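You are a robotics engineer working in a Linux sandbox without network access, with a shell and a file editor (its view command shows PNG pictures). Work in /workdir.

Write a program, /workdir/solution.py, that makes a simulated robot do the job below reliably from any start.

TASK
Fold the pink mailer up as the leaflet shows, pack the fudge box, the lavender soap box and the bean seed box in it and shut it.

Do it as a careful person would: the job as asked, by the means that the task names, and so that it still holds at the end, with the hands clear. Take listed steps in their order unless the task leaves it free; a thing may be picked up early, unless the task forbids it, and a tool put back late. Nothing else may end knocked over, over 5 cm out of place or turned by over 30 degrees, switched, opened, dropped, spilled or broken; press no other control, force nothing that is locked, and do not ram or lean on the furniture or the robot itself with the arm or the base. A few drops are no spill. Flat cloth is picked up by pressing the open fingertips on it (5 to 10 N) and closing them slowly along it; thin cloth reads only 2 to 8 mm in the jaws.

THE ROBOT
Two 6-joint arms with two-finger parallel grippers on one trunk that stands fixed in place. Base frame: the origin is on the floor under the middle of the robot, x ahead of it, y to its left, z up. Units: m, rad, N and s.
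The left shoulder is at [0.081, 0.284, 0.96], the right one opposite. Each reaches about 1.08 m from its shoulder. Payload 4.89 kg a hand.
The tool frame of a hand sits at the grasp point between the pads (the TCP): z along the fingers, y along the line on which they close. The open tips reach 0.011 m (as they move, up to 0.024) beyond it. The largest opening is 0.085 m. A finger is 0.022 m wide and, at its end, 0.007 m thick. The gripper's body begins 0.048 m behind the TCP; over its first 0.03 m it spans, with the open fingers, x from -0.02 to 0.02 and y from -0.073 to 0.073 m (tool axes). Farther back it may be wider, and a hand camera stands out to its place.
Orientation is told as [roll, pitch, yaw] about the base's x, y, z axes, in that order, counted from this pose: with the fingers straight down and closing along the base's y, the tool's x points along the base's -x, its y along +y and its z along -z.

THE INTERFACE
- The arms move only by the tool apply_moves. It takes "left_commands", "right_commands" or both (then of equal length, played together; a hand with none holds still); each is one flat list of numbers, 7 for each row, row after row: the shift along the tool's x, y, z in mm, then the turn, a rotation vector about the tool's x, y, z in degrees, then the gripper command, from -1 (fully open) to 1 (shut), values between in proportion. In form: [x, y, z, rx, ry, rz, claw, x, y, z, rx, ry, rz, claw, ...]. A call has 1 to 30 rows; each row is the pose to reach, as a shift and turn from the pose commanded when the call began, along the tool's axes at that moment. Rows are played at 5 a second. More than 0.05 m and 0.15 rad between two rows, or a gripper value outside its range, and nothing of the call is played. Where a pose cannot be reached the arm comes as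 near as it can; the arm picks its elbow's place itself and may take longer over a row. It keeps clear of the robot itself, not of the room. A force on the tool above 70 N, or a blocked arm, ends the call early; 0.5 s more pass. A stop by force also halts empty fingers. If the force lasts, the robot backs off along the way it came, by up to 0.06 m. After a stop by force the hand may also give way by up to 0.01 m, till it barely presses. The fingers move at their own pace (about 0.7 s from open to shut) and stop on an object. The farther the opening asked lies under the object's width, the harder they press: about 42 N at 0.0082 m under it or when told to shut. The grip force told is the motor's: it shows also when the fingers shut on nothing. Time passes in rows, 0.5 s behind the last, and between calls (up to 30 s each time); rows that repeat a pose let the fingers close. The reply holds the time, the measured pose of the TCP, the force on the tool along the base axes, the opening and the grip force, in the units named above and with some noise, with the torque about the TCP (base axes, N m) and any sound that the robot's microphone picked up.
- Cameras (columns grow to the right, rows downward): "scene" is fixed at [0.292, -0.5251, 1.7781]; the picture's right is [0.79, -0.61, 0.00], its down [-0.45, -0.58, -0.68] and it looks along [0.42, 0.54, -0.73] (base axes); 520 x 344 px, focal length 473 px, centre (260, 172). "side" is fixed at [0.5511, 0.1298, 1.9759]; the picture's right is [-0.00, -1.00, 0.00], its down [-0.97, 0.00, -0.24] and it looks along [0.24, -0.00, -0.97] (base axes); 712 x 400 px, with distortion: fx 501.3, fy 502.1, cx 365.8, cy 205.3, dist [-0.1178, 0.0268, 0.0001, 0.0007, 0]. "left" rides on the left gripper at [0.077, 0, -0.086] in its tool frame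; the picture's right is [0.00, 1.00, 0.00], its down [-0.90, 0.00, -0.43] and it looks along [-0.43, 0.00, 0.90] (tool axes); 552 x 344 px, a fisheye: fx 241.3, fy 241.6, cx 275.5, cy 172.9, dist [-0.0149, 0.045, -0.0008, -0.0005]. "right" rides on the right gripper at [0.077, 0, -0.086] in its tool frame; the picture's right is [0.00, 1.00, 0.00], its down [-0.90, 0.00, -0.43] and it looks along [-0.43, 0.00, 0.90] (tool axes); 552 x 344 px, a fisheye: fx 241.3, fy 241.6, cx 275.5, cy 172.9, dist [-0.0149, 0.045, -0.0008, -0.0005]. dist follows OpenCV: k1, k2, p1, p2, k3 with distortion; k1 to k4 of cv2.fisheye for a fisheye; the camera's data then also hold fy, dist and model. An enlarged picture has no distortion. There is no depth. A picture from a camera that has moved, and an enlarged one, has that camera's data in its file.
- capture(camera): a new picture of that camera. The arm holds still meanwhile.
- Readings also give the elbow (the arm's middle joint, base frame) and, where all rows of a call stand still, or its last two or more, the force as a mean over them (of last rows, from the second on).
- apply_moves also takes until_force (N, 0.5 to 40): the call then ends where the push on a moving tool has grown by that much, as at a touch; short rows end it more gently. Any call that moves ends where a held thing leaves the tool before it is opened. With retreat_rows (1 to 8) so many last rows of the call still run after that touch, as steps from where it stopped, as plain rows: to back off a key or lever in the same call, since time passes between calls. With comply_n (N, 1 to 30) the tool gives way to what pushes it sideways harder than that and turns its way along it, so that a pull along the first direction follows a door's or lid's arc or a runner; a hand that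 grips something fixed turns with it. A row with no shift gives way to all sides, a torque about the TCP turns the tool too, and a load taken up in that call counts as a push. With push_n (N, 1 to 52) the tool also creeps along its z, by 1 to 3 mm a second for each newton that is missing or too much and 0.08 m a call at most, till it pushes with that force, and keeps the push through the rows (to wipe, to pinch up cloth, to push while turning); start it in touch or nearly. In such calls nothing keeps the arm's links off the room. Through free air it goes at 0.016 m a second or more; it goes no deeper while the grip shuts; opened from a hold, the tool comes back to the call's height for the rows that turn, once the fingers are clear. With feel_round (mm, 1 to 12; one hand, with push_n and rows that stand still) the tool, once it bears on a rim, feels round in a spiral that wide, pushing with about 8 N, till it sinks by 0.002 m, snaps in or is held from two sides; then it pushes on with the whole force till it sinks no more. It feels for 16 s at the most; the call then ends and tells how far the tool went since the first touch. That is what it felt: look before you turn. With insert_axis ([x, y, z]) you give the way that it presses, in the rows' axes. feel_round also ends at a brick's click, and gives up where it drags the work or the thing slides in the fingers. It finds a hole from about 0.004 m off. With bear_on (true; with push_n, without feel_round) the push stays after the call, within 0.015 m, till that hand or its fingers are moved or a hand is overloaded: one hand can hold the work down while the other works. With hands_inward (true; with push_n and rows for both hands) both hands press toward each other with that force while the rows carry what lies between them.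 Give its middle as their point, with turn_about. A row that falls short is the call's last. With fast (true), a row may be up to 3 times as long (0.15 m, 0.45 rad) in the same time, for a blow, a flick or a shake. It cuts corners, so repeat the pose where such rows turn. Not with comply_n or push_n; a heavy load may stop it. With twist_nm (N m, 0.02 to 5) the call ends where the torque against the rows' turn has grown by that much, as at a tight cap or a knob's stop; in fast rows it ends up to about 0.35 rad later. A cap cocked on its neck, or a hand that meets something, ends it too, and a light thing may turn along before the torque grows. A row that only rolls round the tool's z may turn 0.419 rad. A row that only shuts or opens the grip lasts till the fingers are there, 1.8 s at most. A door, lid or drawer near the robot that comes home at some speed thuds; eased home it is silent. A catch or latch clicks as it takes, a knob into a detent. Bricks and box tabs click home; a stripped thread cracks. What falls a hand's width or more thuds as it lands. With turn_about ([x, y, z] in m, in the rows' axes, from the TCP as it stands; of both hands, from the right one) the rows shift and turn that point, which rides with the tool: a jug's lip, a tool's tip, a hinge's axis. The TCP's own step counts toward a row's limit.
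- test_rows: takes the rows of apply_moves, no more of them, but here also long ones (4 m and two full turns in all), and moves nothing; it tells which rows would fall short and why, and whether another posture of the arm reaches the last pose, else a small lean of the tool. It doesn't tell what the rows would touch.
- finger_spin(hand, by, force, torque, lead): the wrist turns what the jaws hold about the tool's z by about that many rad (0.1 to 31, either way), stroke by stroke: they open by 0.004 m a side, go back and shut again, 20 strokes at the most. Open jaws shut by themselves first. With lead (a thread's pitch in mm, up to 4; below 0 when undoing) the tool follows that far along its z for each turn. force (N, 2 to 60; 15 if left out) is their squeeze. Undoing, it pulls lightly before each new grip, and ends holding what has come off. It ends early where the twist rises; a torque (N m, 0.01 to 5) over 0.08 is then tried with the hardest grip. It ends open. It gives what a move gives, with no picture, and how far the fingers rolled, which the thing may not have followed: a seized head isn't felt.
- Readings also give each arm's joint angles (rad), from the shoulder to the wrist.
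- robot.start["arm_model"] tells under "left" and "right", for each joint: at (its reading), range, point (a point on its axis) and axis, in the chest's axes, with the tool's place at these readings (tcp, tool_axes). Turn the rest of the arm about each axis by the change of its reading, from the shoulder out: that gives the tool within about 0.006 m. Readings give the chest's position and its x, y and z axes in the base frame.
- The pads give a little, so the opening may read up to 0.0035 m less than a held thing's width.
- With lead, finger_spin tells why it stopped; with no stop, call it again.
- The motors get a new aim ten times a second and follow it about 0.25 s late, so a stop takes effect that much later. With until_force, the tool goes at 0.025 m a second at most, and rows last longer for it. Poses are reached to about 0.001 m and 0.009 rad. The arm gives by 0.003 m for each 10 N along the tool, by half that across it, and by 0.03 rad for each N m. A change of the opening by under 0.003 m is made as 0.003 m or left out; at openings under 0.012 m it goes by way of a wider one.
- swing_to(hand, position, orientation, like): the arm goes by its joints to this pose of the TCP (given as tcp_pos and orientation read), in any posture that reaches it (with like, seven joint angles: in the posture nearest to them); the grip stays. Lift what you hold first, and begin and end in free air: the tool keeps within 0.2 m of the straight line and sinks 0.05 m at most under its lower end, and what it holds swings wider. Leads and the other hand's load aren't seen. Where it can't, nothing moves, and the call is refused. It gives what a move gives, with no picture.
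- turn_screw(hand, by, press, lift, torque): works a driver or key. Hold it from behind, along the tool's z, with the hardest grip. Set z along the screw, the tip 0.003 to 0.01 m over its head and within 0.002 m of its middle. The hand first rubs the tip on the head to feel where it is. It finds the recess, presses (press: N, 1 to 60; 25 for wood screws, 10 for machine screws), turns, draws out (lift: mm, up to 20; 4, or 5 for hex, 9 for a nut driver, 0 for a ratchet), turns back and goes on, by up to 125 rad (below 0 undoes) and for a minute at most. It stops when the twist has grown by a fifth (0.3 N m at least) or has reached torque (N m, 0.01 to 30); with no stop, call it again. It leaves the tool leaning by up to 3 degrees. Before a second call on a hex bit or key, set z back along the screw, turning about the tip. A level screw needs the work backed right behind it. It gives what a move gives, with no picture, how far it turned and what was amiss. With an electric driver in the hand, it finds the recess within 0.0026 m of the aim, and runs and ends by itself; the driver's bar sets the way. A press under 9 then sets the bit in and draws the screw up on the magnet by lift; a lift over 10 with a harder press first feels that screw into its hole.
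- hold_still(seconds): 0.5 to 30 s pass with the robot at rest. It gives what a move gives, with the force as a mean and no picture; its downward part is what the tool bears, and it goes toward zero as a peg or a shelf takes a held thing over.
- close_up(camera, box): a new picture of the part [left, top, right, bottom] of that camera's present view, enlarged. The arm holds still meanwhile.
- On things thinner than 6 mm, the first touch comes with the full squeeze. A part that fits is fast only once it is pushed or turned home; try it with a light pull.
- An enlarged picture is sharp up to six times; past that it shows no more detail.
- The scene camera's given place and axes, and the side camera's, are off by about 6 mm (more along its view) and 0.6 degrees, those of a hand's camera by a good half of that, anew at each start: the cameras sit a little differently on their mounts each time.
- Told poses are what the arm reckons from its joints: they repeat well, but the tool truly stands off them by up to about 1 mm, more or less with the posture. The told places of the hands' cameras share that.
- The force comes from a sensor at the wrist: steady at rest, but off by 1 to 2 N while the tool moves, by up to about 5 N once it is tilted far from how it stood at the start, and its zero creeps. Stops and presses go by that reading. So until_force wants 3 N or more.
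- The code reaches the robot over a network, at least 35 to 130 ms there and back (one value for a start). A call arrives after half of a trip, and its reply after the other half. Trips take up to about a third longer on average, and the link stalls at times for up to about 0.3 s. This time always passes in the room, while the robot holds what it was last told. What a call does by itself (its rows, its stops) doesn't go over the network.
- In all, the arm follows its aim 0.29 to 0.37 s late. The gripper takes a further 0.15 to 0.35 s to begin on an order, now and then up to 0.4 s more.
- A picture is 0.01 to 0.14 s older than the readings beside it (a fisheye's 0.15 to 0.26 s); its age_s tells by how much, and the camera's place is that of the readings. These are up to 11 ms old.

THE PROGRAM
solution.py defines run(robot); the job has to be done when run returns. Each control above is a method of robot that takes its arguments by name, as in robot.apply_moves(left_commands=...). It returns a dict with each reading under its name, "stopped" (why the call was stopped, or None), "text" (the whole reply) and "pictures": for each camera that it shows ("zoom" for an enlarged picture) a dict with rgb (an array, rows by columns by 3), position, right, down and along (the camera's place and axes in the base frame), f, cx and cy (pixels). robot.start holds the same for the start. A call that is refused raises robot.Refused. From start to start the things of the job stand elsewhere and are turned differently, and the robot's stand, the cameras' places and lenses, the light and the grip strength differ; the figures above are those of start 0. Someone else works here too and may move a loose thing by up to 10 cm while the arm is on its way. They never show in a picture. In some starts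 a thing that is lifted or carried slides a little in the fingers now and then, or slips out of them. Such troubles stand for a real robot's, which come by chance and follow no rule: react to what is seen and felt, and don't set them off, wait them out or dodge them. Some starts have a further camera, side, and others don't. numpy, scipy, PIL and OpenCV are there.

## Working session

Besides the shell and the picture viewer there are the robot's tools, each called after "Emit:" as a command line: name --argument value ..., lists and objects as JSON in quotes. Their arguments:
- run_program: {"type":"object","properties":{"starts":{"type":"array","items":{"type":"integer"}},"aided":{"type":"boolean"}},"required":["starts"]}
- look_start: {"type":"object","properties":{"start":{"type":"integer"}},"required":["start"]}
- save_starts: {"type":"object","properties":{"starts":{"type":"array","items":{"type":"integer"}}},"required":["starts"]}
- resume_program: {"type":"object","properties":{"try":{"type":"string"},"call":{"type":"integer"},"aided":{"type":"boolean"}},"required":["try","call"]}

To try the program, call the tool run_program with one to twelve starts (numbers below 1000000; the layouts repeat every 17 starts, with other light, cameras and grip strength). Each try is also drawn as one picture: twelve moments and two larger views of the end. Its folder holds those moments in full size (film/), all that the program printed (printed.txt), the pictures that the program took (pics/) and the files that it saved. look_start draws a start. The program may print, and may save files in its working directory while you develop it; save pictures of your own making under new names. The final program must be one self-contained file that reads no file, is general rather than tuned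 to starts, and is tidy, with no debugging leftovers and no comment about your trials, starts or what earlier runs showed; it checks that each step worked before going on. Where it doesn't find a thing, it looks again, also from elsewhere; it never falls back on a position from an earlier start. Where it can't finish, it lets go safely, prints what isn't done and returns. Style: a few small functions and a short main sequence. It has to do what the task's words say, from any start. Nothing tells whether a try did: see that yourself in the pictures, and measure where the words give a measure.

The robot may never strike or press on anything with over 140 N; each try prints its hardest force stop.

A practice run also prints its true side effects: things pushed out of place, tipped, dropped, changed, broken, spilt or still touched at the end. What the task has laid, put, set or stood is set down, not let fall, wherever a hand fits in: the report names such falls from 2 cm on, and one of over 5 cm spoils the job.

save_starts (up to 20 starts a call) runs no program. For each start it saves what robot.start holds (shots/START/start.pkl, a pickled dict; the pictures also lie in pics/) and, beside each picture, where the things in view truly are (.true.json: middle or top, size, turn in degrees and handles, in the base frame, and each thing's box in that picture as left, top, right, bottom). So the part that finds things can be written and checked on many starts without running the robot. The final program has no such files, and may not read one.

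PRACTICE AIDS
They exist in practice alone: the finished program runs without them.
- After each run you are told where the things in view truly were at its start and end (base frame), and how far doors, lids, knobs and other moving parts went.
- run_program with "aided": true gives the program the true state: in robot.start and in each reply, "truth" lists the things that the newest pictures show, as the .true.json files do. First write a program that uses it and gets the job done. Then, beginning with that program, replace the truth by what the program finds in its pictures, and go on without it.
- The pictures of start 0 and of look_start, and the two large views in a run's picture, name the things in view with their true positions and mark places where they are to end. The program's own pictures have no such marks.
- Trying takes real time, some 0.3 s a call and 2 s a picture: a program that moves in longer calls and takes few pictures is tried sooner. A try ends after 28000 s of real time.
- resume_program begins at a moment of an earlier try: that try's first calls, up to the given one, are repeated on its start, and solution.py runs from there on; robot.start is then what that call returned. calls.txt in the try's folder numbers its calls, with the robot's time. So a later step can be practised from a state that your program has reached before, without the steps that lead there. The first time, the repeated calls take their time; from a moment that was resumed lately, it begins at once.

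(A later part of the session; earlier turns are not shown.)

```bash
cd /workdir; ls; ls dev; dev/lg 053 "t=" 240 | tail -30
```

```text
__pycache__
dev
dev_v1
dev_v2
dev_v3
my
pics
runs
shots
solution.py
start0
_res.py
all
c1.py
c2.py
c3.py
cam.py
dbg.py
ds.py
e1.py
e10.py
e11.py
e12.py
e13.py
e14.py
e15.py
e16.py
e17.py
e18.py
e19.py
e2.py
e20.py
e21.py
e22.py
e3.py
e4.py
e5.py
e6.py
e7.py
e8.py
e9.py
kin.py
last
lg
lib0.py
loc.py
loc2.py
mk
mont
p1.py
p2.py
p2b.py
p2c.py
p3.py
p4.py
p5.py
pk
res
rs
sim.py
sm
sub.py
== runs/053_start111
#97 hold_down:684<fold_ear_pair t=200 | r [28. 4.4 11.7] F[-0.3 0.3 0.] op69.9 | box[-1.1 1.8 0.4] LFE=-5 RFE=-5 LBE=-12 RBE=-12 FW=85 BW=86
#98 hold_down:685<fold_ear_pair t=202 | r [27.4 5. 4.] F[0.7 -4.6 28.] op73.7 | box[-1.1 1.8 0.4] LFE=-5 RFE=-5 LBE=-12 RBE=-12 FW=85 BW=86
#99 fold_ear_pair:767<fold_ears t=205 | l [-123.8 87.9 12.] F[1.5 -0.4 -1.1] | r [27.4 5.1 4.] F[0.4 -4.5 28.2] op73.7 | box[-1.1 1.8 0.4] LFE=-5 RFE=-5 LBE=-12 RBE=-12 FW=85 BW=86
#100 fold:707<fold_ear_pair t=210 | l [-59.5 35.3 16.4] F[0. -2.1 -1.2] | r [27.4 5.3 4.] F[0.3 -3.9 27.8] op73.7 | box[-1.1 2.8 0.4] LFE=-5 RFE=-5 LBE=159 RBE=-12 FW=85 BW=78
#101 fold:708<fold_ear_pair t=213 | r [27.4 5.3 4.] F[0.4 -3.6 27.6] op73.7 | box[-1.1 2.8 0.4] LFE=-5 RFE=-5 LBE=159 RBE=-12 FW=85 BW=78
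#102 fold:709<fold_ear_pair t=215 | l [-121.5 21.3 18.] F[1.1 -0.3 -1.8] | r [27.4 5.4 4.] F[1.3 -3.8 28.1] op73.7 | box[-1.1 2.8 0.4] LFE=-5 RFE=-5 RBE=-12 FW=85 BW=78
#103 fold_ear_pair:770<fold_ears t=217 | l [-169.6 0.4 80.2] F[1.5 -0.5 -1.7] | r [27.3 5.5 4.] F[0.7 -4.4 27.6] op73.7 | box[-1.1 2.8 0.4] LFE=-5 RFE=-5 RBE=-12 FW=85 BW=78
#104 fold_ear_pair:767<fold_ears t=219 | l [-123.8 -87.5 11.] F[0.9 -1. -1.2] | r [27.3 5.5 4.] F[0.3 -4.3 27.4] op73.7 | box[-1.1 2.8 0.4] LFE=-5 RFE=-5 RBE=-12 FW=85 BW=78
#105 fold:707<fold_ear_pair t=224 | l [-64.7 -27.2 17.] F[0.3 -0.1 -1.] | r [27.3 5.8 4.3] F[0.3 -3.7 27.3] op73.7 | box[-1.1 2.8 0.4] LFE=156 RFE=-5 RBE=-12 FW=79 BW=78
#106 fold:708<fold_ear_pair t=227 | r [27.3 5.8 4.3] F[0.7 -3.4 27.4] op73.7 | box[-1.1 2.8 0.4] LFE=157 RFE=-5 RBE=-12 FW=79 BW=78
#107 fold:709<fold_ear_pair t=229 | l [-121.6 -21.2 17.6] F[1.5 -0.5 -1.5] | r [27.3 5.9 4.3] F[0.9 -3.1 27.4] op73.7 | box[-1.1 2.8 0.4] RFE=-5 RBE=-12 FW=79 BW=78
#108 fold_ear_pair:770<fold_ears t=230 | l [-169.5 0.7 80.1] F[1.6 -0.7 -2.] | r [27.3 5.9 4.3] F[1.1 -3.2 27.] op73.7 | box[-1.1 2.8 0.4] RFE=-5 RBE=-12 FW=79 BW=78
#109 rise:200<stand_by t=232 | l [-169.6 0.6 114.5] F[1.3 -1. -1.4] | r [27.8 5. 74.8] F[-0.1 0.5 -0.9] op69.3 STOP row 3 (right hand): LEFT | box[-1.1 2.8 0.4] RFE=-5 RBE=-12 FW=79 BW=78
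#110 rise:200<stand_by t=233 | l [-169.9 0. 115.1] F[1. -0.6 -1.6] | r [28. 4.6 115.4] F[-0.5 0. -0.6] op69.3 | box[-1.1 2.8 0.4] RFE=-5 RBE=-12 FW=79 BW=78
#111 stand_by:680<fold_ear_pair t=236 | l [-230.7 -30.6 169.9] F[1.3 0.4 0.] | r [230.4 -30.3 170.] F[-0.3 0.4 -0.1] | box[-1.1 2.8 0.4] RFE=-5 RBE=-12 FW=79 BW=78
#112 hold_down:684<fold_ear_pair t=238 | l [-28.4 3.7 12.2] F[1.2 -0.3 0.7] op69.9 | box[-1.1 2.8 0.4] RFE=-5 RBE=-12 FW=79 BW=78
#113 hold_down:685<fold_ear_pair t=241 | l [-27.7 4.4 4.5] F[-0.9 -4.4 29.3] op72.8 | box[-1.1 2.8 0.4] LFE=87 RFE=-5 RBE=-12 FW=79 BW=78
#114 fold_ear_pair:767<fold_ears t=244 | l [-30.3 5.5 5.1] F[1.3 -2.9 9.1] op71.3 | r [138.8 93.6 25.5] F[-0.6 -0.2 0.3] STOP row 10 (left hand): the force on the tool passed its limit at 70 N (the readings are from after the stop); the com
```

```bash
cd /workdir; cat dev/p1.py
```

```text
"""Folds the pink mailer, packs the three small boxes in it and shuts it.

Lengths are mm and angles degrees. U points to the robot's right, V away from it and Z up from the
table top. A place is (u, v, turn). The mailer's own frame sits in the middle of its base, with V
toward the lid. A side is +1 for right and -1 for left, for the hands and the mailer alike.
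"""
import re
from collections import namedtuple
from contextlib import suppress
from itertools import chain

import cv2
import numpy as np
from scipy.optimize import least_squares
from scipy.spatial.distance import cdist
from scipy.spatial.transform import Rotation

U, V, Z = np.eye(3)
HAND = {1: "right", -1: "left"}
TO_BASE = np.column_stack([-V, U, Z])
ORIGIN = np.zeros(3)
FULL_GAP = 85
CARD = 1.4          # half the card's thickness

Pose = namedtuple("Pose", "tip axes gap", defaults=[0])     # middle of the fingertips, tool axes, opening


class Unfinished(Exception):
    """A step did not work and cannot be put right."""


def require(condition, trouble):
    if not condition:
        raise Unfinished(trouble)


# ---------------------------------------------------------------- geometry

def unit(vector):
    return np.asarray(vector, float) / np.linalg.norm(vector)


def sincos(angle):
    return np.sin(np.radians(angle)), np.cos(np.radians(angle))


def wrap(angle, period=360):
    return (angle + period / 2) % period - period / 2


def yaw(angle):
    s, c = sincos(angle)
    return np.array([[c, -s, 0], [s, c, 0], [0, 0, 1]])


def placed(place, points):
    """Points of a thing's own frame, in the table's frame."""
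    return np.asarray(points, float) @ yaw(place[2]).T + [place[0], place[1], 0]


def tool_axes(along, camera):
    z = unit(along)
    x = unit(camera - z * (camera @ z))
    return np.column_stack([x, np.cross(z, x), z])


def lean(angle, toward, camera):
    """Tool axes of a hand that points down with its body leaning toward a direction."""
    s, c = sincos(angle)
    return tool_axes(-s * unit(toward) - c * Z, camera)


def overhang(gap):
    """How far the fingertips stand beyond the TCP at an opening."""
    return np.sqrt(57.5 ** 2 - (gap / 2 - 5.7) ** 2) - 33


UPRIGHT = tool_axes(-Z, -V)


# ---------------------------------------------------------------- the robot

class Rig:
    """The two hands, moved by poses of their fingertips, and what is known of the table."""

    def __init__(self, robot):
        self.robot, self.reading = robot, robot.start
        self.floor = np.array([0.0, 0.0, 740.0])    # the table frame's origin; its height gets measured
        self.edge = None                            # v of the table's front edge
        self.box = None                             # place of the mailer
        self.items = {}                             # places of the small boxes, by name
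        self.mount = {side: np.zeros(6) for side in HAND}
        self.aim = {side: self.measured(side) for side in HAND}
        self.heard = ""

    def measured(self, side):
        """The TCP, tool axes and opening that the hand reads, in the base frame."""
        name = HAND[side]
        axes = Rotation.from_euler("xyz", self.reading[name + "_orientation"]).as_matrix() * [-1, 1, -1]
        return np.array(self.reading[name + "_tcp_pos"]) * 1000, axes, min(self.opening(side), FULL_GAP)

    def opening(self, side):
        return self.reading[HAND[side] + "_opening"] * 1000

    def force(self, side):
        return np.array(self.reading[HAND[side] + "_contact_force"]) @ TO_BASE

    def pose(self, side, frame=ORIGIN, measured=False):
        """The pose that the hand was last told, or the one it reads, in a frame."""
        tcp, axes, gap = self.measured(side) if measured else self.aim[side]
        turn = TO_BASE @ yaw(frame[2])
        tip = tcp + axes[:, 2] * overhang(gap) - self.floor - TO_BASE @ placed(frame, ORIGIN)
        return Pose(tip @ turn, turn.T @ axes, gap)

    def rows(self, side, way, frame, step, turn):
        """Base-frame rows through the poses of a way, at most step and turn apart."""
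        rows = [self.aim[side]]
        for tip, axes, gap in way:
            axes = TO_BASE @ yaw(frame[2]) @ axes
            tcp = self.floor + TO_BASE @ placed(frame, tip) - axes[:, 2] * overhang(gap)
            tcp0, axes0, gap0 = rows[-1]
            spin = Rotation.from_matrix(axes0.T @ axes).as_rotvec()
            count = np.ceil(max(np.linalg.norm(tcp - tcp0) / step, np.degrees(np.linalg.norm(spin)) / turn, 1) - 1e-6)
            for k in np.arange(1, count + 1) / count:
                turned = axes0 @ Rotation.from_rotvec(spin * k).as_matrix()
                rows.append((tcp0 + (tcp - tcp0) * k, turned, gap0 + (gap - gap0) * k))
        return rows[1:]

    def commands(self, side, rows):
        tcp0, axes0, _ = self.aim[side]
        return [float(number) for tcp, axes, gap in rows for number in
                (*(tcp - tcp0) @ axes0, *Rotation.from_matrix(axes0.T @ axes).as_rotvec(degrees=True),
                 np.clip(1 - 2 * gap / FULL_GAP, -1, 1))]

    def call(self, control, **arguments):
        self.reading = getattr(self.robot, control)(**arguments)
        self.heard += " ".join(re.findall(r"heard:.*", self.reading["text"]))
        return self.reading["stopped"]

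    def play(self, plan, options):
        """Plays up to 30 rows for each hand; gives why the call stopped and how many rows it got through."""
        before = dict(self.aim)
        stop = self.call("apply_moves", **{HAND[s] + "_commands": self.commands(s, plan[s]) for s in plan}, **options)
        row = re.search(r"row (\d+)", stop or "")
        if stop:
            self.aim = {side: (*self.measured(side)[:2], before[side][2]) for side in HAND}
        for side, rows in plan.items():
            done = int(row.group(1)) if row else 1 if stop else len(rows)
            tcp, axes, _ = self.measured(side)
            if not stop:
                self.aim[side] = rows[-1]
                if np.linalg.norm(tcp - rows[-1][0]) > 9 + 0.6 * np.linalg.norm(self.force(side)):
                    self.aim[side] = (tcp, axes, rows[-1][2])
                    raise Unfinished(f"the {HAND[side]} hand cannot reach where it has to go")
                continue
            if "row's line" in stop:
                start, end = ([before[side]] + rows)[done - 1][0], rows[done - 1][0]
                along = end - start
                tcp, axes = start + along * ((tcp - start) @ along) / max(along @ along, 1e-9), rows[done - 1][1]
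            self.aim[side] = (tcp, axes, rows[done - 1][2])
        return stop, done

    def move(self, ways, frame=None, step=40, turn=8, carrying=False, **options):
        """Takes the hands along their ways, by default in the mailer's frame. Tells whether they
        got to the end: a touch that was asked for ends the move early, as does losing a carried thing."""
        frame = self.box if frame is None else frame
        for side, (tcp, axes, gap) in self.aim.items():
            if np.linalg.norm(self.force(side)) < 2.5 and np.linalg.norm(self.measured(side)[0] - tcp) > 1.8:
                self.aim[side] = (self.measured(side)[0], axes, gap)
        plan = {side: self.rows(side, way, frame, step, turn) for side, way in ways.items()}
        left = max(map(len, plan.values()))
        plan = {side: rows + rows[-1:] * (left - len(rows)) for side, rows in plan.items()}
        resting = {side: [self.aim[side]] * left for side in HAND}
        while left:
            stop, done = self.play({side: rows[-left:][:30] for side, rows in plan.items()}, options)
            if stop and "left the tool" not in stop and "until_force" not in options:
                raise Unfinished(f"a hand met something ({stop})")
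            if stop and (carrying or "left the tool" not in stop):
                return False
            if stop:
                plan = {**resting, **plan}
            left -= done - 1 if stop else done
        return True

    def go(self, side, way, **options):
        return self.move({side: way}, **options)

    def wait(self, seconds):
        self.call("hold_still", seconds=seconds)

    def rise(self, sides, height):
        """Lifts the hands that are lower to a height; far out, they come nearer on the way."""
        ways = {}
        for side in sides:
            (u, v, z), axes, gap = self.pose(side)
            if z < height - 1:
                tips = [u, v, min(height, z + 60)], [u, min(v, 1000 - height), height]
                ways[side] = [Pose(tip, axes, gap) for tip in tips]
        if ways:
            self.move(ways, ORIGIN)
```

```bash
cd /workdir; cat dev/p4.py
```

```text
# ---------------------------------------------------------------- folding the tray

# Points on the shut fingers, in the tool's axes from their tip.
FINGERS = np.array([(x * a, y * b, -z) for z in np.arange(0, 70, 1.5) for a in HAND for b in HAND for x, y in
                    ([(11, 6.5), (8, np.interp(z, [0, 5.7], [6.5, 13.5]))] if z < 39 else
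                     [(19.5, 13.5), (13.5, np.interp(z, [39, 47, 88], [13.5, 29, 63]))])])
STOOPED = lean(12, -V, -V)


def swing(start, toward, angle):
    """The direction of a panel that has turned by an angle, and the direction in which it goes on turning."""
    s, c = sincos(angle)
    return c * start + s * toward, c * toward - s * start


def against(axes, point, along, push, margin, length):
    """The pose in which a length of the shut fingers lies against a panel at a point, a margin short of its end."""
    fingers = FINGERS[FINGERS[:, 2] > -length] @ axes.T
    return Pose(point - push * (CARD + (fingers[fingers @ along < margin] @ push).max()), axes)


def squared(axes):
    """The same direction of the fingers, rolled so that the pads' width lies across U."""
    x = np.cross(U, axes[:, 2])
    return tool_axes(axes[:, 2], x * np.sign(x @ axes[:, 0]))


def stand_by(rig, *sides):
    """Lifts the hands off the mailer and takes them aside."""
    rig.rise(sides, 115)
    rig.move({s: [Pose([s * 230, -30, 170], UPRIGHT)] for s in sides})


def hold_down(rig, side, u, v, gap, axes=STOOPED):
    rig.go(side, [Pose([u, v - 15, 110], axes, gap), Pose([u, v, 12], axes, gap)])
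    rig.go(side, [Pose([u, v, -10], axes, gap)], step=6)


def measure(rig, thing):
    """Measures the mailer's place and takes the hands aside again; gives the views."""
    views = find_mailer(rig, thing)
    stand_by(rig, *HAND)
    require(thing is TRAY or abs(rig.box[1] - rig.edge - OVER_EDGE) < 12, "the mailer has left the table's edge")
    return views


def make_sure(rig, step, thing, points, panels):
    """Does a step, and again if card is still seen at points that its panels should have left."""
    for _ in range(3):
        step(rig)
        if not any(sticks_out(rig, view, point) for view in measure(rig, thing) for point in points):
            return
    raise Unfinished(f"the {panels} would not stay folded")


def fold(rig, side, stroke, dwell, back, step=8):
    """Bends a panel too far, holds it till the crease takes and lets it spring back."""
    rig.go(side, stroke, step=step)
    rig.wait(dwell)
    rig.go(side, back, step=20)


def raise_back_wall(rig):
    """Tips the blank over the table's edge to get a finger under the lid, then folds the back wall far over."""
    low, flat = lean(60, -V, -Z), lean(50, U, Z)
    behind = squared(lean(45, 1.2 * V + U, Z)) @ yaw(135)

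    def hold(v, z):
        return Pose([0, v, z] - 11 * low[:, 0], low, FULL_GAP)

    def under_lid(angle):
        along, push = swing(V, Z, angle)
        finger = 11 * along[2] + max(25 * push[2], -8 * push[2])
        return Pose([62, 54, CARD] + 195 * along - push * (CARD + finger), flat)

    def on_wall(angle):
        along, push = swing(V, Z, angle)
        return against(behind, [15, 54, CARD] + np.interp(angle, [100, 152], [58, 50]) * along, along, push, 0, 20)

    rig.move({-1: [hold(-100, 120), hold(-100, 12)], 1: [Pose([150, 250, z], flat) for z in (120, 12)]})
    rig.go(-1, [hold(-100, -12)], step=5)
    rig.go(1, [Pose([62, 250, 12], flat)], step=25)
    rig.go(-1, [hold(-100, 10), hold(-60, 25), hold(-12, 25)], step=12)
    rig.go(-1, [hold(-12, -11)], step=6)
    fold(rig, 1, map(under_lid, range(15, 136, 10)), 3, map(under_lid, [*range(125, 70, -10), 60]), step=18)
    rig.go(1, [Pose([170, 170, 150], flat), Pose([170, 120, 60], behind), Pose([40, 115, 45], behind), on_wall(55)])
    fold(rig, 1, map(on_wall, (70, 85, 100, 115, 130, 135, 140, 146, 152)), 12, map(on_wall, (135, 120, 105, 90, 70)))
    rig.move({-1: [hold(-12, 15), hold(-60, 120)], 1: [Pose([180, 105, 60], behind)]})
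    stand_by(rig, *HAND)


def raise_front_wall(rig):
    axes = squared(lean(50, U - V, -Z))

    def on_wall(angle):
        along, push = swing(-V, Z, angle)
        return against(axes, [25, -54, CARD] + 53 * along, along, push, 9.3, 60)

    rig.go(1, [Pose(tip, axes) for tip in ([90, -135, 60], [40, -130, 10], [30, -128, -22])])
    hold_down(rig, -1, 0, 28, FULL_GAP)
    fold(rig, 1, map(on_wall, (-8, 10, 30, 50, 70, 90, 110, 130, 135, 140, 146, 152)), 12,
         [*map(on_wall, (130, 110, 90, 70)), Pose([150, -130, 90], axes)])
    stand_by(rig, *HAND)


def fold_ear_pair(rig, side):
    """Folds in the ears of the back wall and the front wall on one side."""
    def on_ear(end, angle, radius):
        up, inward = swing(end * V, Z, 85)
        along, push = swing(side * U, inward, angle)
        axes = lean(52, side * U - V * np.interp(angle, [60, 150], [0, 0.5]) * (end > 0), -V)
        s, c = np.abs(sincos(angle))
        return Pose([94.8 * side, 54 * end, CARD] + 13 * up + radius * along - push * (CARD + 11 * c + 5 * s), axes)

    hold_down(rig, -side, -28 * side, 5, 70)
    outside = lean(52, side * U, -V)
    for end, farthest in ((1, 170), (-1, 157)):
        rig.go(side, [Pose([168 * side, 88 * end, 80], outside), on_ear(end, -30, 42)])
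        fold(rig, side, [on_ear(end, a, max(38, 41 - a / 23)) for a in (*range(0, 141, 20), farthest)], 3,
             [on_ear(end, a, r) for a, r in ((135, 39), (115, 40), (95, 41), (65, 42))], step=10)
        rig.go(side, [Pose([170 * side, 0, 80], outside)])
    stand_by(rig, *HAND)


def straighten_walls(rig):
    """Pushes the back and front walls upright again after the ears have been folded."""
    def go(*tips, step=40):
        rig.go(1, [Pose(tip, lean(35, U, -V)) for tip in tips], step=step)

    hold_down(rig, -1, -28, 5, 70)
    go([190, 60, 150], [190, 130, 205], [60, 130, 205], [60, 90, 205])
    go([60, 36, 205], step=15)
    go([60, 90, 205], [190, 100, 205], [190, -90, 100], [80, -90, 48])
    go([80, -61, 48], step=8)
    go([80, -80, 48], [150, -95, 80], step=20)
    stand_by(rig, *HAND)


def fold_ears(rig):
    fold_ear_pair(rig, -1)
    fold_ear_pair(rig, 1)
    straighten_walls(rig)


def raise_side(rig, side):
    """Lifts a side flap where it hangs over the table's edge, then stands it up from outside."""
    hinge, front = np.array([98.3 * side, 0, CARD]), lean(50, -V, -Z)
    clear = rig.edge - placed(rig.box, [203 * side, 0, 0])[1] - 9

    def under(angle):
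        along, push = swing(side * U, Z, angle)
        return against(front, hinge + clear * V + 105 * along, -V, push, 51 + clear, 70)

    def beside(angle, tilt):
        along, push = swing(side * U, Z, angle)
        return against(lean(tilt, side * U + V / 4, -V), hinge + 112 * along, along, push, 17.5, 39)

    rig.go(side, [*[Pose([203 * side, v, z], front) for v, z in ((-100, 90), (-75, -5), (-65, -30))], under(-4)])
    fold(rig, side, map(under, (0, 10, 25, 40, 55, 70, 85)), 0.5,
         [*map(under, (65, 45, 25)), Pose([240 * side, -90, 60], front)], step=12)
    rig.go(side, [Pose([255 * side, 0, 60], UPRIGHT), beside(28, 50)._replace(tip=[245 * side, 0, 45]), beside(28, 50)])
    rig.go(side, [beside(*pair) for pair in ((45, 47), (55, 42), (65, 33), (78, 18), (90, 0))], step=15)


def roll_side(rig, side):
    """Rolls the inner wall over the ears, pinches both walls and pulls down till the tabs click. Keeps hold."""
    def rolling(angle, gap):
        along, push = swing(Z, -side * U, angle)
        point = [98.3 * side, 0, 64.3] + 7 * swing(Z, -side * U, angle / 2)[0] + 45 * along - CARD * push
        finger = np.interp(angle, [25, 35, 90, 100], [13.5, 6.5, 6.5, 0])
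        return Pose(point + side * (gap / 2 + finger) * U - np.interp(angle, [25, 35], [6, 0]) * Z, UPRIGHT, gap)

    def astride(z, gap):
        return Pose([side * min(100.3 - gap / 2, 94.8), 0, z], UPRIGHT, gap)

    rig.go(side, [rolling(*pair) for pair in ((10, 0), (25, 0), (40, 0), (55, 25), (70, 50), (85, 60))], step=8)
    rig.go(side, [rolling(*pair) for pair in ((100, 56), (115, 49), (130, 42))], step=5)
    rig.heard = ""
    for _ in range(3):
        rig.go(side, [astride(*pair) for pair in ((28, 38), (18, 35), (9, 31))], step=4)
        rig.go(side, [astride(*pair) for pair in ((9, 26), (9, 22), (10, 18), (11, 14), (12, 10), *[(12, 6)] * 3)])
        for z in (4, -1, -6, -10):
            if rig.heard.count("click") < 2:
                rig.go(side, [astride(z, 6)], step=2.5)
        height = rig.pose(side, rig.box, measured=True).tip[2]
        rig.go(side, [astride(height - 2, 6)], step=4)
        if rig.heard.count("click") >= 2:
            return
        rig.go(side, [astride(max(height, 4), gap) for gap in (6, 14, 22, 31, 31)])
    raise Unfinished(f"the {HAND[side]} tabs did not lock")


def set_back(rig):
    """Takes the tray by its side walls from the edge onto the table."""
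    held = {s: rig.pose(s, rig.box) for s in HAND}
    shifts = (6 * Z, 6 * Z + SET_BACK * V, 2 * Z + SET_BACK * V)
    rig.move({s: [held[s]._replace(tip=held[s].tip + shift) for shift in shifts] for s in HAND}, step=12)
    rig.move({s: [rig.pose(s, rig.box)._replace(gap=21)] * 3 for s in HAND})
    rig.box = np.r_[placed(rig.box, SET_BACK * V)[:2], rig.box[2]]
    stand_by(rig, *HAND)


def fold_tray(rig):
    make_sure(rig, raise_back_wall, FLAPS, [(115, 175, 0)], "back wall")
    make_sure(rig, raise_front_wall, FLAPS, [(125, -85, 0)], "front wall")
    make_sure(rig, fold_ears, FLAPS, [(128, 60, 27), (128, -63, 35)], "ears")
    hold_down(rig, -1, -100, -8, 70, UPRIGHT)
    raise_side(rig, 1)
    roll_side(rig, 1)
    stand_by(rig, -1)
    raise_side(rig, -1)
    roll_side(rig, -1)
    set_back(rig)
```

```bash
cd /workdir; cat dev/p5.py
```

```text
# ---------------------------------------------------------------- the lid

LID_HINGE = np.array([0, 56.3, 64.4])
LID_LENGTH = 104.5


def on_lid(angle, u, radius=LID_LENGTH):
    """A point of the lid when it is swung forward from upright by an angle."""
    return LID_HINGE + u * U + radius * swing(Z, -V, angle)[0]


def fold_wing(rig, side):
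    """Rolls a wing of the upright lid forward with one finger and pinches it flat against the lid."""
    axes = lean(55, side * U, -Z)
    finger = FINGERS[FINGERS[:, 2] > -25] @ axes.T
    finger = np.vstack([finger[finger[:, 1] < 0], np.outer([11, -11], axes[:, 0])])

    def rolling(angle, gap):
        along, push = swing(side * U, -V, angle)
        return Pose([86.8 * side, 57.8 + gap / 2, 102] + 32 * along - push * (CARD + (finger @ push).max()), axes, gap)

    hold_down(rig, -side, -12 * side, -8, 62)
    rig.go(side, [Pose([210 * side, 0, 150], axes), Pose([210 * side, 100, 130], axes), rolling(-25, 0)])
    rig.go(side, [rolling(*pair) for pair in ((0, 0), (25, 10), (50, 30), (75, 50), (100, 60))], step=10)
    pinch = [Pose([62 * side, 55.8, 102], axes, gap) for gap in [14] + [8] * 28]
    fold(rig, side, [rolling(120, 55), rolling(140, 40), rolling(155, 25), *pinch, rolling(155, 25)], 0.5,
         [rolling(135, 45), rolling(110, 60), rolling(80, 60), Pose([200 * side, 41, 162], axes, 60)], step=6)
    rig.go(-side, [Pose([-12 * side, -8, 12], STOOPED, 62), Pose([-12 * side, -25, 115], STOOPED, 62)])
    stand_by(rig, *HAND)


def fold_wings(rig):
    fold_wing(rig, -1)
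    fold_wing(rig, 1)


def hold_rim(rig, side):
    """Holds the tray down by a side wall, clear of the lid."""
    axes = lean(28, side * U, side * U)
    rig.go(side, [Pose([140 * side, -8, 120], axes, 55), Pose([100 * side, -8, 75], axes, 55)])
    rig.go(side, [Pose([97.5 * side, -8, 54], axes, 55)], step=5)


def free_rim(rig, side):
    axes = lean(28, side * U, side * U)
    rig.go(side, [Pose([101 * side, -8, 75], axes, 55), Pose([170 * side, -8, 130], axes, 55)], step=20)
    stand_by(rig, *HAND)


def fold_tuck(rig):
    """Pinches the tuck from above and turns it forward while the lid leans back."""
    def holding_tuck(angle, tilt, gap=0, radius=26):
        axes = lean(tilt, -V, U)
        return Pose(on_lid(angle, 25) - radius * axes[:, 2], axes, gap)

    hold_rim(rig, -1)
    rig.go(1, [Pose([200, 0, 280], UPRIGHT, 60),
               holding_tuck(-2, 0, 60, 110), holding_tuck(-2, 0, 60, 30), holding_tuck(-2, 0, 30)])
    rig.go(1, [holding_tuck(-2, 0)] * 5)
    rig.go(1, [holding_tuck(-2 - 50 * k, 58 * k) for k in np.linspace(0.1, 1, 10)], step=10, turn=5)
    rig.wait(5)
    require(rig.opening(1) > 1.2, "the tuck did not fold")
    rig.go(1, [holding_tuck(-52 + 27 * k, 58 - 22 * k) for k in np.linspace(0.2, 1, 5)], step=10, turn=5)
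    rig.go(1, [holding_tuck(-25, 36, 40)] * 3 + [holding_tuck(-25, 36, 40, 90)])
    free_rim(rig, -1)


def fold_lid_flaps(rig):
    measure(rig, TRAY)
    make_sure(rig, fold_wings, TRAY, [(122, 58, 122)], "wings")
    fold_tuck(rig)


def bring_lid_forward(rig):
    """Pushes the lid over from behind, so that it stays leaning over the tray."""
    axes = lean(20, U, -V)

    def behind(angle):
        return against(axes, on_lid(angle, 15, 90), *swing(Z, -V, angle), 14.5, 30)

    rig.go(1, [Pose([180, 60, 200], axes), Pose([150, 145, 150], axes), behind(-42)])
    fold(rig, 1, map(behind, range(-35, 71, 15)), 2, [*map(behind, (55, 40, 25)), Pose([15, 40, 190], axes)], step=14)


def close_lid(rig):
    """With one finger on the lid and one on the tuck, bends the tuck under, steers it in and pushes the lid down."""
    def lid_point(angle):
        return on_lid(angle, 15, LID_LENGTH - 45) - CARD * swing(Z, -V, angle)[1]

    def astride(angle, bend, away=0):
        along, push = swing(Z, -V, angle + bend)
        ends = np.array([lid_point(angle), on_lid(angle, 15) + 36 * along - CARD * push])
        axes = tool_axes(np.cross(ends[0] - ends[1], U), U)
        return Pose(ends.mean(axis=0) - away * axes[:, 2], axes, np.linalg.norm(ends[0] - ends[1]))

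    def pushing(angle, tilt, gap):
        return Pose(lid_point(angle) - gap / 2 * swing(V, Z, tilt)[0], lean(tilt, -V, U), gap)

    rig.go(1, [astride(36, 62, 35), astride(36, 62)], step=20)
    rig.go(1, [astride(*pair) for pair in ((42, 75), (47, 98), (50, 119))], step=5, turn=5)
    rig.go(1, [astride(angle, 119) for angle in (55, 60, 64)], step=4)
    rig.go(1, [pushing(*triple) for triple in ((69, 22, 48), (73, 14, 51), (77, 7, 57), (82, 0, 68), (88, -3, 78))],
           step=3, turn=4)
    rig.go(1, [pushing(92, -3, 78)], step=2)
    rig.go(1, [Pose([15, -30, 95], UPRIGHT, 78), Pose([15, -34, 90], UPRIGHT), Pose([15, -34, 75], UPRIGHT)])
    rig.go(1, [Pose([15, -34, 62], UPRIGHT)], step=3)
    rig.wait(6)
    rig.rise([1], 150)


def lower_lid(rig):
    hold_rim(rig, -1)
    bring_lid_forward(rig)
    close_lid(rig)
    free_rim(rig, -1)


def shut(rig):
    make_sure(rig, lower_lid, TRAY, [(70, 60, 140), (-70, 5, 150), (-80, -40, 104), (62, -77, 35)], "lid and its tuck")


# ---------------------------------------------------------------- packing

def in_mailer(rig, u, v):
    """The place on the table of a small box that lies lengthwise at a point of the mailer's frame."""
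    return np.r_[placed(rig.box, [u, v, 0])[:2], rig.box[2]]


def fetch(rig, item, slot):
    """Carries a small box low over the table, over the side wall and down into a slot; tells whether it got there."""
    grip = make_room(rig, item, placed(rig.box, TRAY.points))
    stand_by(rig, -grip.side)
    route = [(230 * grip.side, -20, 30), (190 * grip.side, -20, 80), (slot[0], -20, 80), (*slot, 80), (*slot, 2 * CARD)]
    return carry(rig, grip, [(in_mailer(rig, u, v), height) for u, v, height in route])


def by_tray(rig, item):
    """The u and v, in the mailer's frame, of a small box that is in the tray or close beside it; else None."""
    views = measure(rig, TRAY)
    middle = patch(views, item.shape.colour, (rig.box[:2] - (250, 80), rig.box[:2] + (250, 80)), ITEM_HEIGHT)
    if middle is None:
        return None
    point = (middle - rig.box[:2]) @ yaw(rig.box[2])[:2, :2]
    rig.items[item.name] = in_mailer(rig, *point)
    return point if abs(point[0]) < 195 else None


def draw(rig, point, slot):
    """Presses the fingertips on a small box that has fallen and draws it clear of the wall, or on to its slot."""
    side, outside, by_wall = 1 if point[0] > 0 else -1, abs(point[0]) > 95, abs(point[0]) > 44
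    goal = (230 * side, 0) if outside else (34 * side, slot[1]) if by_wall else slot
    axes = lean(16 * by_wall, side * U if outside else -side * U, -V)
    u = max(abs(point[0]), 118) if outside else min(abs(point[0]), 71)
    start = np.array([side * u, np.clip(point[1], -28, 0), 0])
    hold_rim(rig, -side)
    rig.go(side, [Pose(start + z * Z, axes) for z in (115, 70)])
    if not rig.go(side, [Pose(start + 12 * Z, axes)], step=5, until_force=4):
        tip = rig.pose(side, rig.box, measured=True).tip - 3 * Z
        rig.go(side, [Pose(tip, axes), Pose(tip + np.r_[goal - point, 0], axes)], step=6)
    rig.rise([side], 115)
    free_rim(rig, -side)


def reseat(rig, item, slot):
    """Takes up a small box that has fallen into the tray and sets it down square in its slot."""
    views = look(rig, {1: gaze(np.array([0, -10, 0]), lean(4, -V, -V), 340)}, rig.box)
    goal = in_mailer(rig, *slot)
    raised = item.shape._replace(points=item.shape.points + 2 * CARD * Z)
    place = spot(rig, views, raised, goal[2] + np.arange(-30, 31, 10), (goal[:2] - 20, goal[:2] + 20))
    if place is not None:
        carry(rig, Grip(1, place, 0, item.width), [(goal, 10), (goal, 2 * CARD)])


def pack(rig, item, u):
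    """Sets a small box down in the tray, lengthwise from front to back; takes it up again if it falls on the way."""
    slot, point, set_down = np.array([u, -3]), None, False
    for _ in range(12):
        if point is None:
            set_down = fetch(rig, item, slot)
        elif np.any(abs(point - slot) > (10, 14)):
            draw(rig, point, slot)
        elif not set_down:
            reseat(rig, item, slot)
            set_down = True
        else:
            return
        point = by_tray(rig, item)
    require(point is not None and abs(point[0]) < 80, f"the {item.name} could not be packed")


def spread(rig):
    """Opens the fingers between two packed boxes to make room for the third."""
    rig.go(1, [Pose([0, -20, 115], UPRIGHT), Pose([0, -3, 30], UPRIGHT)])
    if rig.go(1, [Pose([0, -3, 7], UPRIGHT)], step=5, until_force=6):
        rig.go(1, [Pose([0, -3, 7], UPRIGHT, gap) for gap in (*range(2, 47, 4), 46, 46, 46, 40, 40)])
    stand_by(rig, 1)


def pack_all(rig):
    measure(rig, TRAY)
    pack(rig, ITEMS[0], -34)
    pack(rig, ITEMS[1], 34)
    spread(rig)
    pack(rig, ITEMS[2], 0)
    stand_by(rig, 1)


def clear_table(rig):
    """Moves the small boxes out of the way of the blank and the hands."""
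    places = swing_route(rig) + [(MIDDLE, rig.edge + OVER_EDGE + v, 0) for v in (0, SET_BACK)]
    swept = np.vstack([placed(place, BLANK.points[::3]) for place in places])
    for item in ITEMS:
        if room(rig.items[item.name], swept) < 105:
            make_room(rig, item, swept)


STEPS = [("finding the things", find_everything), ("feeling the table", feel_table), ("making room", clear_table),
         ("bringing the mailer to the edge", bring_to_edge), ("folding the tray", fold_tray),
         ("folding the lid's flaps", fold_lid_flaps), ("packing", pack_all), ("shutting the lid", shut)]


def let_go(rig):
    """Sets down whatever a hand still carries, opens the fingers a little and lifts the hands clear."""
    for side in HAND:
        with suppress(Unfinished, rig.robot.Refused):
            (u, v, _), axes, gap = rig.pose(side)
            if rig.opening(side) > gap + 6 > 20 and np.linalg.norm(rig.force(side)) < 8:
                rig.go(side, [Pose([u, v, 5], axes, gap)], frame=ORIGIN, step=6, until_force=6)
            rig.go(side, [rig.pose(side)._replace(gap=min(rig.opening(side) + 8, FULL_GAP))] * 4, frame=ORIGIN)
    for side in HAND:
        with suppress(Unfinished, rig.robot.Refused):
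            rig.rise([side], 260)


def run(robot):
    rig = Rig(robot)
    for number, (_, step) in enumerate(STEPS):
        try:
            step(rig)
        except (Unfinished, robot.Refused) as trouble:
            let_go(rig)
            print(f"Stopped: {trouble}. Not done: {', '.join(name for name, _ in STEPS[number:])}.")
            return
```

```bash
cd /workdir; dev/lg 053 "" 900 | tail -12; cat runs/053_start111/calls.txt | tail -8; cat dev/dbg.py; ls runs/053_start111 runs/053_start111/film
```

```text
#104 fold_ear_pair:767<fold_ears t=219 | l [-123.8 -87.5 11.] F[0.9 -1. -1.2] | r [27.3 5.5 4.] F[0.3 -4.3 27.4] op73.7 | box[-1.1 2.8 0.4] LFE=-5 RFE=-5 RBE=-12 FW=85 BW=78
#105 fold:707<fold_ear_pair t=224 | l [-64.7 -27.2 17.] F[0.3 -0.1 -1.] | r [27.3 5.8 4.3] F[0.3 -3.7 27.3] op73.7 | box[-1.1 2.8 0.4] LFE=156 RFE=-5 RBE=-12 FW=79 BW=78
#106 fold:708<fold_ear_pair t=227 | r [27.3 5.8 4.3] F[0.7 -3.4 27.4] op73.7 | box[-1.1 2.8 0.4] LFE=157 RFE=-5 RBE=-12 FW=79 BW=78
#107 fold:709<fold_ear_pair t=229 | l [-121.6 -21.2 17.6] F[1.5 -0.5 -1.5] | r [27.3 5.9 4.3] F[0.9 -3.1 27.4] op73.7 | box[-1.1 2.8 0.4] RFE=-5 RBE=-12 FW=79 BW=78
#108 fold_ear_pair:770<fold_ears t=230 | l [-169.5 0.7 80.1] F[1.6 -0.7 -2.] | r [27.3 5.9 4.3] F[1.1 -3.2 27.] op73.7 | box[-1.1 2.8 0.4] RFE=-5 RBE=-12 FW=79 BW=78
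#109 rise:200<stand_by t=232 | l [-169.6 0.6 114.5] F[1.3 -1. -1.4] | r [27.8 5. 74.8] F[-0.1 0.5 -0.9] op69.3 STOP row 3 (right hand): LEFT | box[-1.1 2.8 0.4] RFE=-5 RBE=-12 FW=79 BW=78
#110 rise:200<stand_by t=233 | l [-169.9 0. 115.1] F[1. -0.6 -1.6] | r [28. 4.6 115.4] F[-0.5 0. -0.6] op69.3 | box[-1.1 2.8 0.4] RFE=-5 RBE=-12 FW=79 BW=78
#111 stand_by:680<fold_ear_pair t=236 | l [-230.7 -30.6 169.9] F[1.3 0.4 0.] | r [230.4 -30.3 170.] F[-0.3 0.4 -0.1] | box[-1.1 2.8 0.4] RFE=-5 RBE=-12 FW=79 BW=78
#112 hold_down:684<fold_ear_pair t=238 | l [-28.4 3.7 12.2] F[1.2 -0.3 0.7] op69.9 | box[-1.1 2.8 0.4] RFE=-5 RBE=-12 FW=79 BW=78
#113 hold_down:685<fold_ear_pair t=241 | l [-27.7 4.4 4.5] F[-0.9 -4.4 29.3] op72.8 | box[-1.1 2.8 0.4] LFE=87 RFE=-5 RBE=-12 FW=79 BW=78
#114 fold_ear_pair:767<fold_ears t=244 | l [-30.3 5.5 5.1] F[1.3 -2.9 9.1] op71.3 | r [138.8 93.6 25.5] F[-0.6 -0.2 0.3] STOP row 10 (left hand): the force on the tool passed its limit at 70 N (the readings are from after the stop); the commanded pose is now the me | box[-10.1 2.8 0.4] LFE=87 RFE=-5 RBE=-9 FW=79 BW=70
PRINT STOPPED a hand met something (stopped in row 10 (left hand): the force on the tool passed its limit at 70 N (the readings are from after the stop); the commanded pose is now the measured one)
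107 229.2 s apply_moves
108 230.5 s apply_moves
109 231.6 s apply_moves
110 232.7 s apply_moves
111 235.7 s apply_moves
112 238.2 s apply_moves
113 240.7 s apply_moves
114 243.6 s apply_moves


# ======== development only
import sys, time, json
np.set_printoptions(precision=1, suppress=True, linewidth=250)
LOG = open("log.txt", "w"); TRUE = {}; COUNT = [0]; T0 = time.time(); QUIET = [False]
def log(*a): LOG.write(" ".join(map(str, a)) + "\n"); LOG.flush()
def true_place(name):
    t = TRUE[name]; return np.array([-t["centre"][1] * 1000, t["centre"][0] * 1000, wrap(t["yaw"] + (90 if name == "pink mailer" else 0))])
def learn(r):
    for t in r.get("truth", []): TRUE[t["name"]] = t
def where():
    f = sys._getframe(2); names = []
    while f:
        n = f.f_code.co_name
        if n == "run": break
        if n not in ("call", "play", "move", "go", "wait", "<listcomp>", "<dictcomp>", "<genexpr>", "<lambda>", "wrapped"): names.append(f"{n}:{f.f_lineno}" if not names else n)
        f = f.f_back
    return "<".join(names[:2])
class Counted:
    def __init__(s, robot): s._r = robot; s.start = robot.start; s.Refused = robot.Refused; learn(robot.start)
    def __getattr__(s, n):
        def f(**k):
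            r = getattr(s._r, n)(**k); COUNT[0] += 1; learn(r)
            if n == "capture": log(f"#{COUNT[0]} pic {k['camera']} " + json.dumps({m: true_place(m).round(1).tolist() for m in TRUE if m in ("pink mailer", "fudge box", "lavender soap box", "bean seed box")}))
            return r
        return f
_init, _call = Rig.__init__, Rig.call
def init(s, robot): _init(s, Counted(robot))
def call(s, control, **k):
    stop = _call(s, control, **k); r = s.reading; fr = ORIGIN if s.box is None else s.box
    t = f"#{COUNT[0]} {where()} t={r['time']:.0f}"
    for side in (-1, 1):
        if HAND[side] + "_commands" in k or np.linalg.norm(s.force(side)) > 4:
            t += f" | {HAND[side][0]} {s.pose(side, fr, True).tip} F{s.force(side)}" + (f" op{s.opening(side):.1f}" if s.opening(side) > 0.3 else "")
    if stop: t += " STOP " + stop[11:150].replace("the held thing left the tool; the commanded pose is now the measured one","LEFT")
    t += " ".join([""] + re.findall(r"heard:.*", r["text"]))
    if "pink mailer" in TRUE and s.box is not None:
        t += f" | box{true_place('pink mailer') - s.box} " + " ".join("".join(w[0] for w in x["name"].split()[2:]).upper() + f"={x['now']:.0f}" for x in TRUE.values() if "moves" in x and "mailer" in x["name"] and abs(x["now"]) > 1.5)
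    log(t); return stop
Rig.__init__, Rig.call = init, call
_spot = spot
def spot(rig, views, thing, turns, area):
    place = refine(rig, views, thing, search(views, thing, turns, area)); a = agreement(views, thing, place)
    name = ([i.name for i in ITEMS if i.shape.colour is thing.colour] + ["pink mailer"])[0]; e = ""
    if name in TRUE: e = place - true_place(name); e[2] = wrap(e[2], 360 if name == "pink mailer" else 180)
    log(f"   SEE {where()} {name} {place} agree {a:.2f} err {e}")
    return place if a > SEEN else None
def print(*a):
    log("PRINT", *a); __builtins__["print"](*a) if isinstance(__builtins__, dict) else __builtins__.print(*a)
def _mark(name):
    inner = globals()[name]
    def wrapped(rig, *a, **k):
        if rig.box is not None and rig.edge:
            log("STATE", name, COUNT[0], json.dumps(dict(floor=rig.floor.tolist(), edge=float(rig.edge), box=list(map(float, rig.box)), mount=[rig.mount[s].tolist() for s in HAND], items={n: list(map(float, p)) for n, p in rig.items.items()}, aim=[[np.asarray(x).tolist() for x in rig.aim[s]] for s in HAND])))
        return inner(rig, *a, **k)
    globals()[name] = wrapped
for _n in "make_room slide raise_back_wall raise_front_wall fold_ears fold_ear_pair fold_wings lower_lid draw straighten_walls find_mailer raise_side roll_side set_back fold_wing fold_tuck pack spread hold_rim close_lid".split():
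    if _n in globals(): _mark(_n)
def restore(robot, s):
    rig = Rig(robot); rig.floor = np.array(s["floor"]); rig.edge = s["edge"]; rig.box = np.array(s["box"]); rig.mount = dict(zip(HAND, map(np.array, s["mount"]))); rig.items = {n: np.array(p) for n, p in s["items"].items()}
    rig.aim = {side: (np.array(a[0]), np.array(a[1]), a[2]) for side, a in zip(HAND, s["aim"])}
    return rig

PROBES = dict(bw=(115,175,0), fw=(125,-85,0), be=(128,60,27), fe=(128,-63,35), wing=(122,58,122), l0=(70,60,140), l1=(-70,5,150), lid=(-80,-40,104), tuck=(62,-77,35))
_measure = measure
def measure(rig, thing):
    views = _measure(rig, thing); t = ""
    for n, point in PROBES.items():
        points = point + np.array([[(u * np.sign(point[0]), v, 0) for v in (-3, 0, 3)] for u in (0, 40)])
        t += f" {n}=" + "/".join(f"{np.max(-np.diff(v.read(MAROON, v.pixels(placed(rig.box, points * [v.side, 1, 1])))[0], axis=0)):.0f}" for v in views)
    log("   PROBE", where(), t); return views

DROP = [None]
_rows = Rig.rows
def rows(s, side, way, frame, step, turn):
    out = _rows(s, side, way, frame, step, turn)
    if DROP[0] is not None and step == 25 and turn == 6:
        for k, (tcp, axes, gap) in enumerate(out):
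            p = ((tcp - s.floor) @ TO_BASE - [*s.box[:2], 0]) @ yaw(s.box[2])
            if p[2] > 60 and p[0] * side < DROP[0]:
                out[k:] = [(t, a, g + 16) for t, a, g in out[k:]]; log("DROP at", p); DROP[0] = None; break
    return out
Rig.rows = rows
def take_out(rig, item, side):
    place = true_place(item.name); turn = wrap(place[2] - rig.box[2], 180)
    at = lambda *ps: [((*placed(rig.box, p)[:2], rig.box[2]), p[2]) for p in ps]
    stand_by(rig, *HAND); u = (place[0] - rig.box[0])
    carry(rig, Grip(side, (*place[:2], rig.box[2] + turn), 0, item.width), at((u, -15, 80), (side * 270, -10, 80), (side * 270, -10, 0)))
    rig.items[item.name] = np.array(at((side * 270, -10, 0))[0][0])
def drops(rig, item, u, side, spots):
    for d in spots:
        DROP[0] = d; log("PRINT trial", d, COUNT[0]); pack(rig, item, u); take_out(rig, item, side)
runs/053_start111:
calls.txt
film
film.png
log.txt
printed.txt
solution.py

runs/053_start111/film:
00_0s.png
01_19s.png
02_34s.png
03_49s.png
04_71s.png
05_89s.png
06_104s.png
07_128s.png
08_159s.png
09_194s.png
10_217s.png
11_244s.png
```

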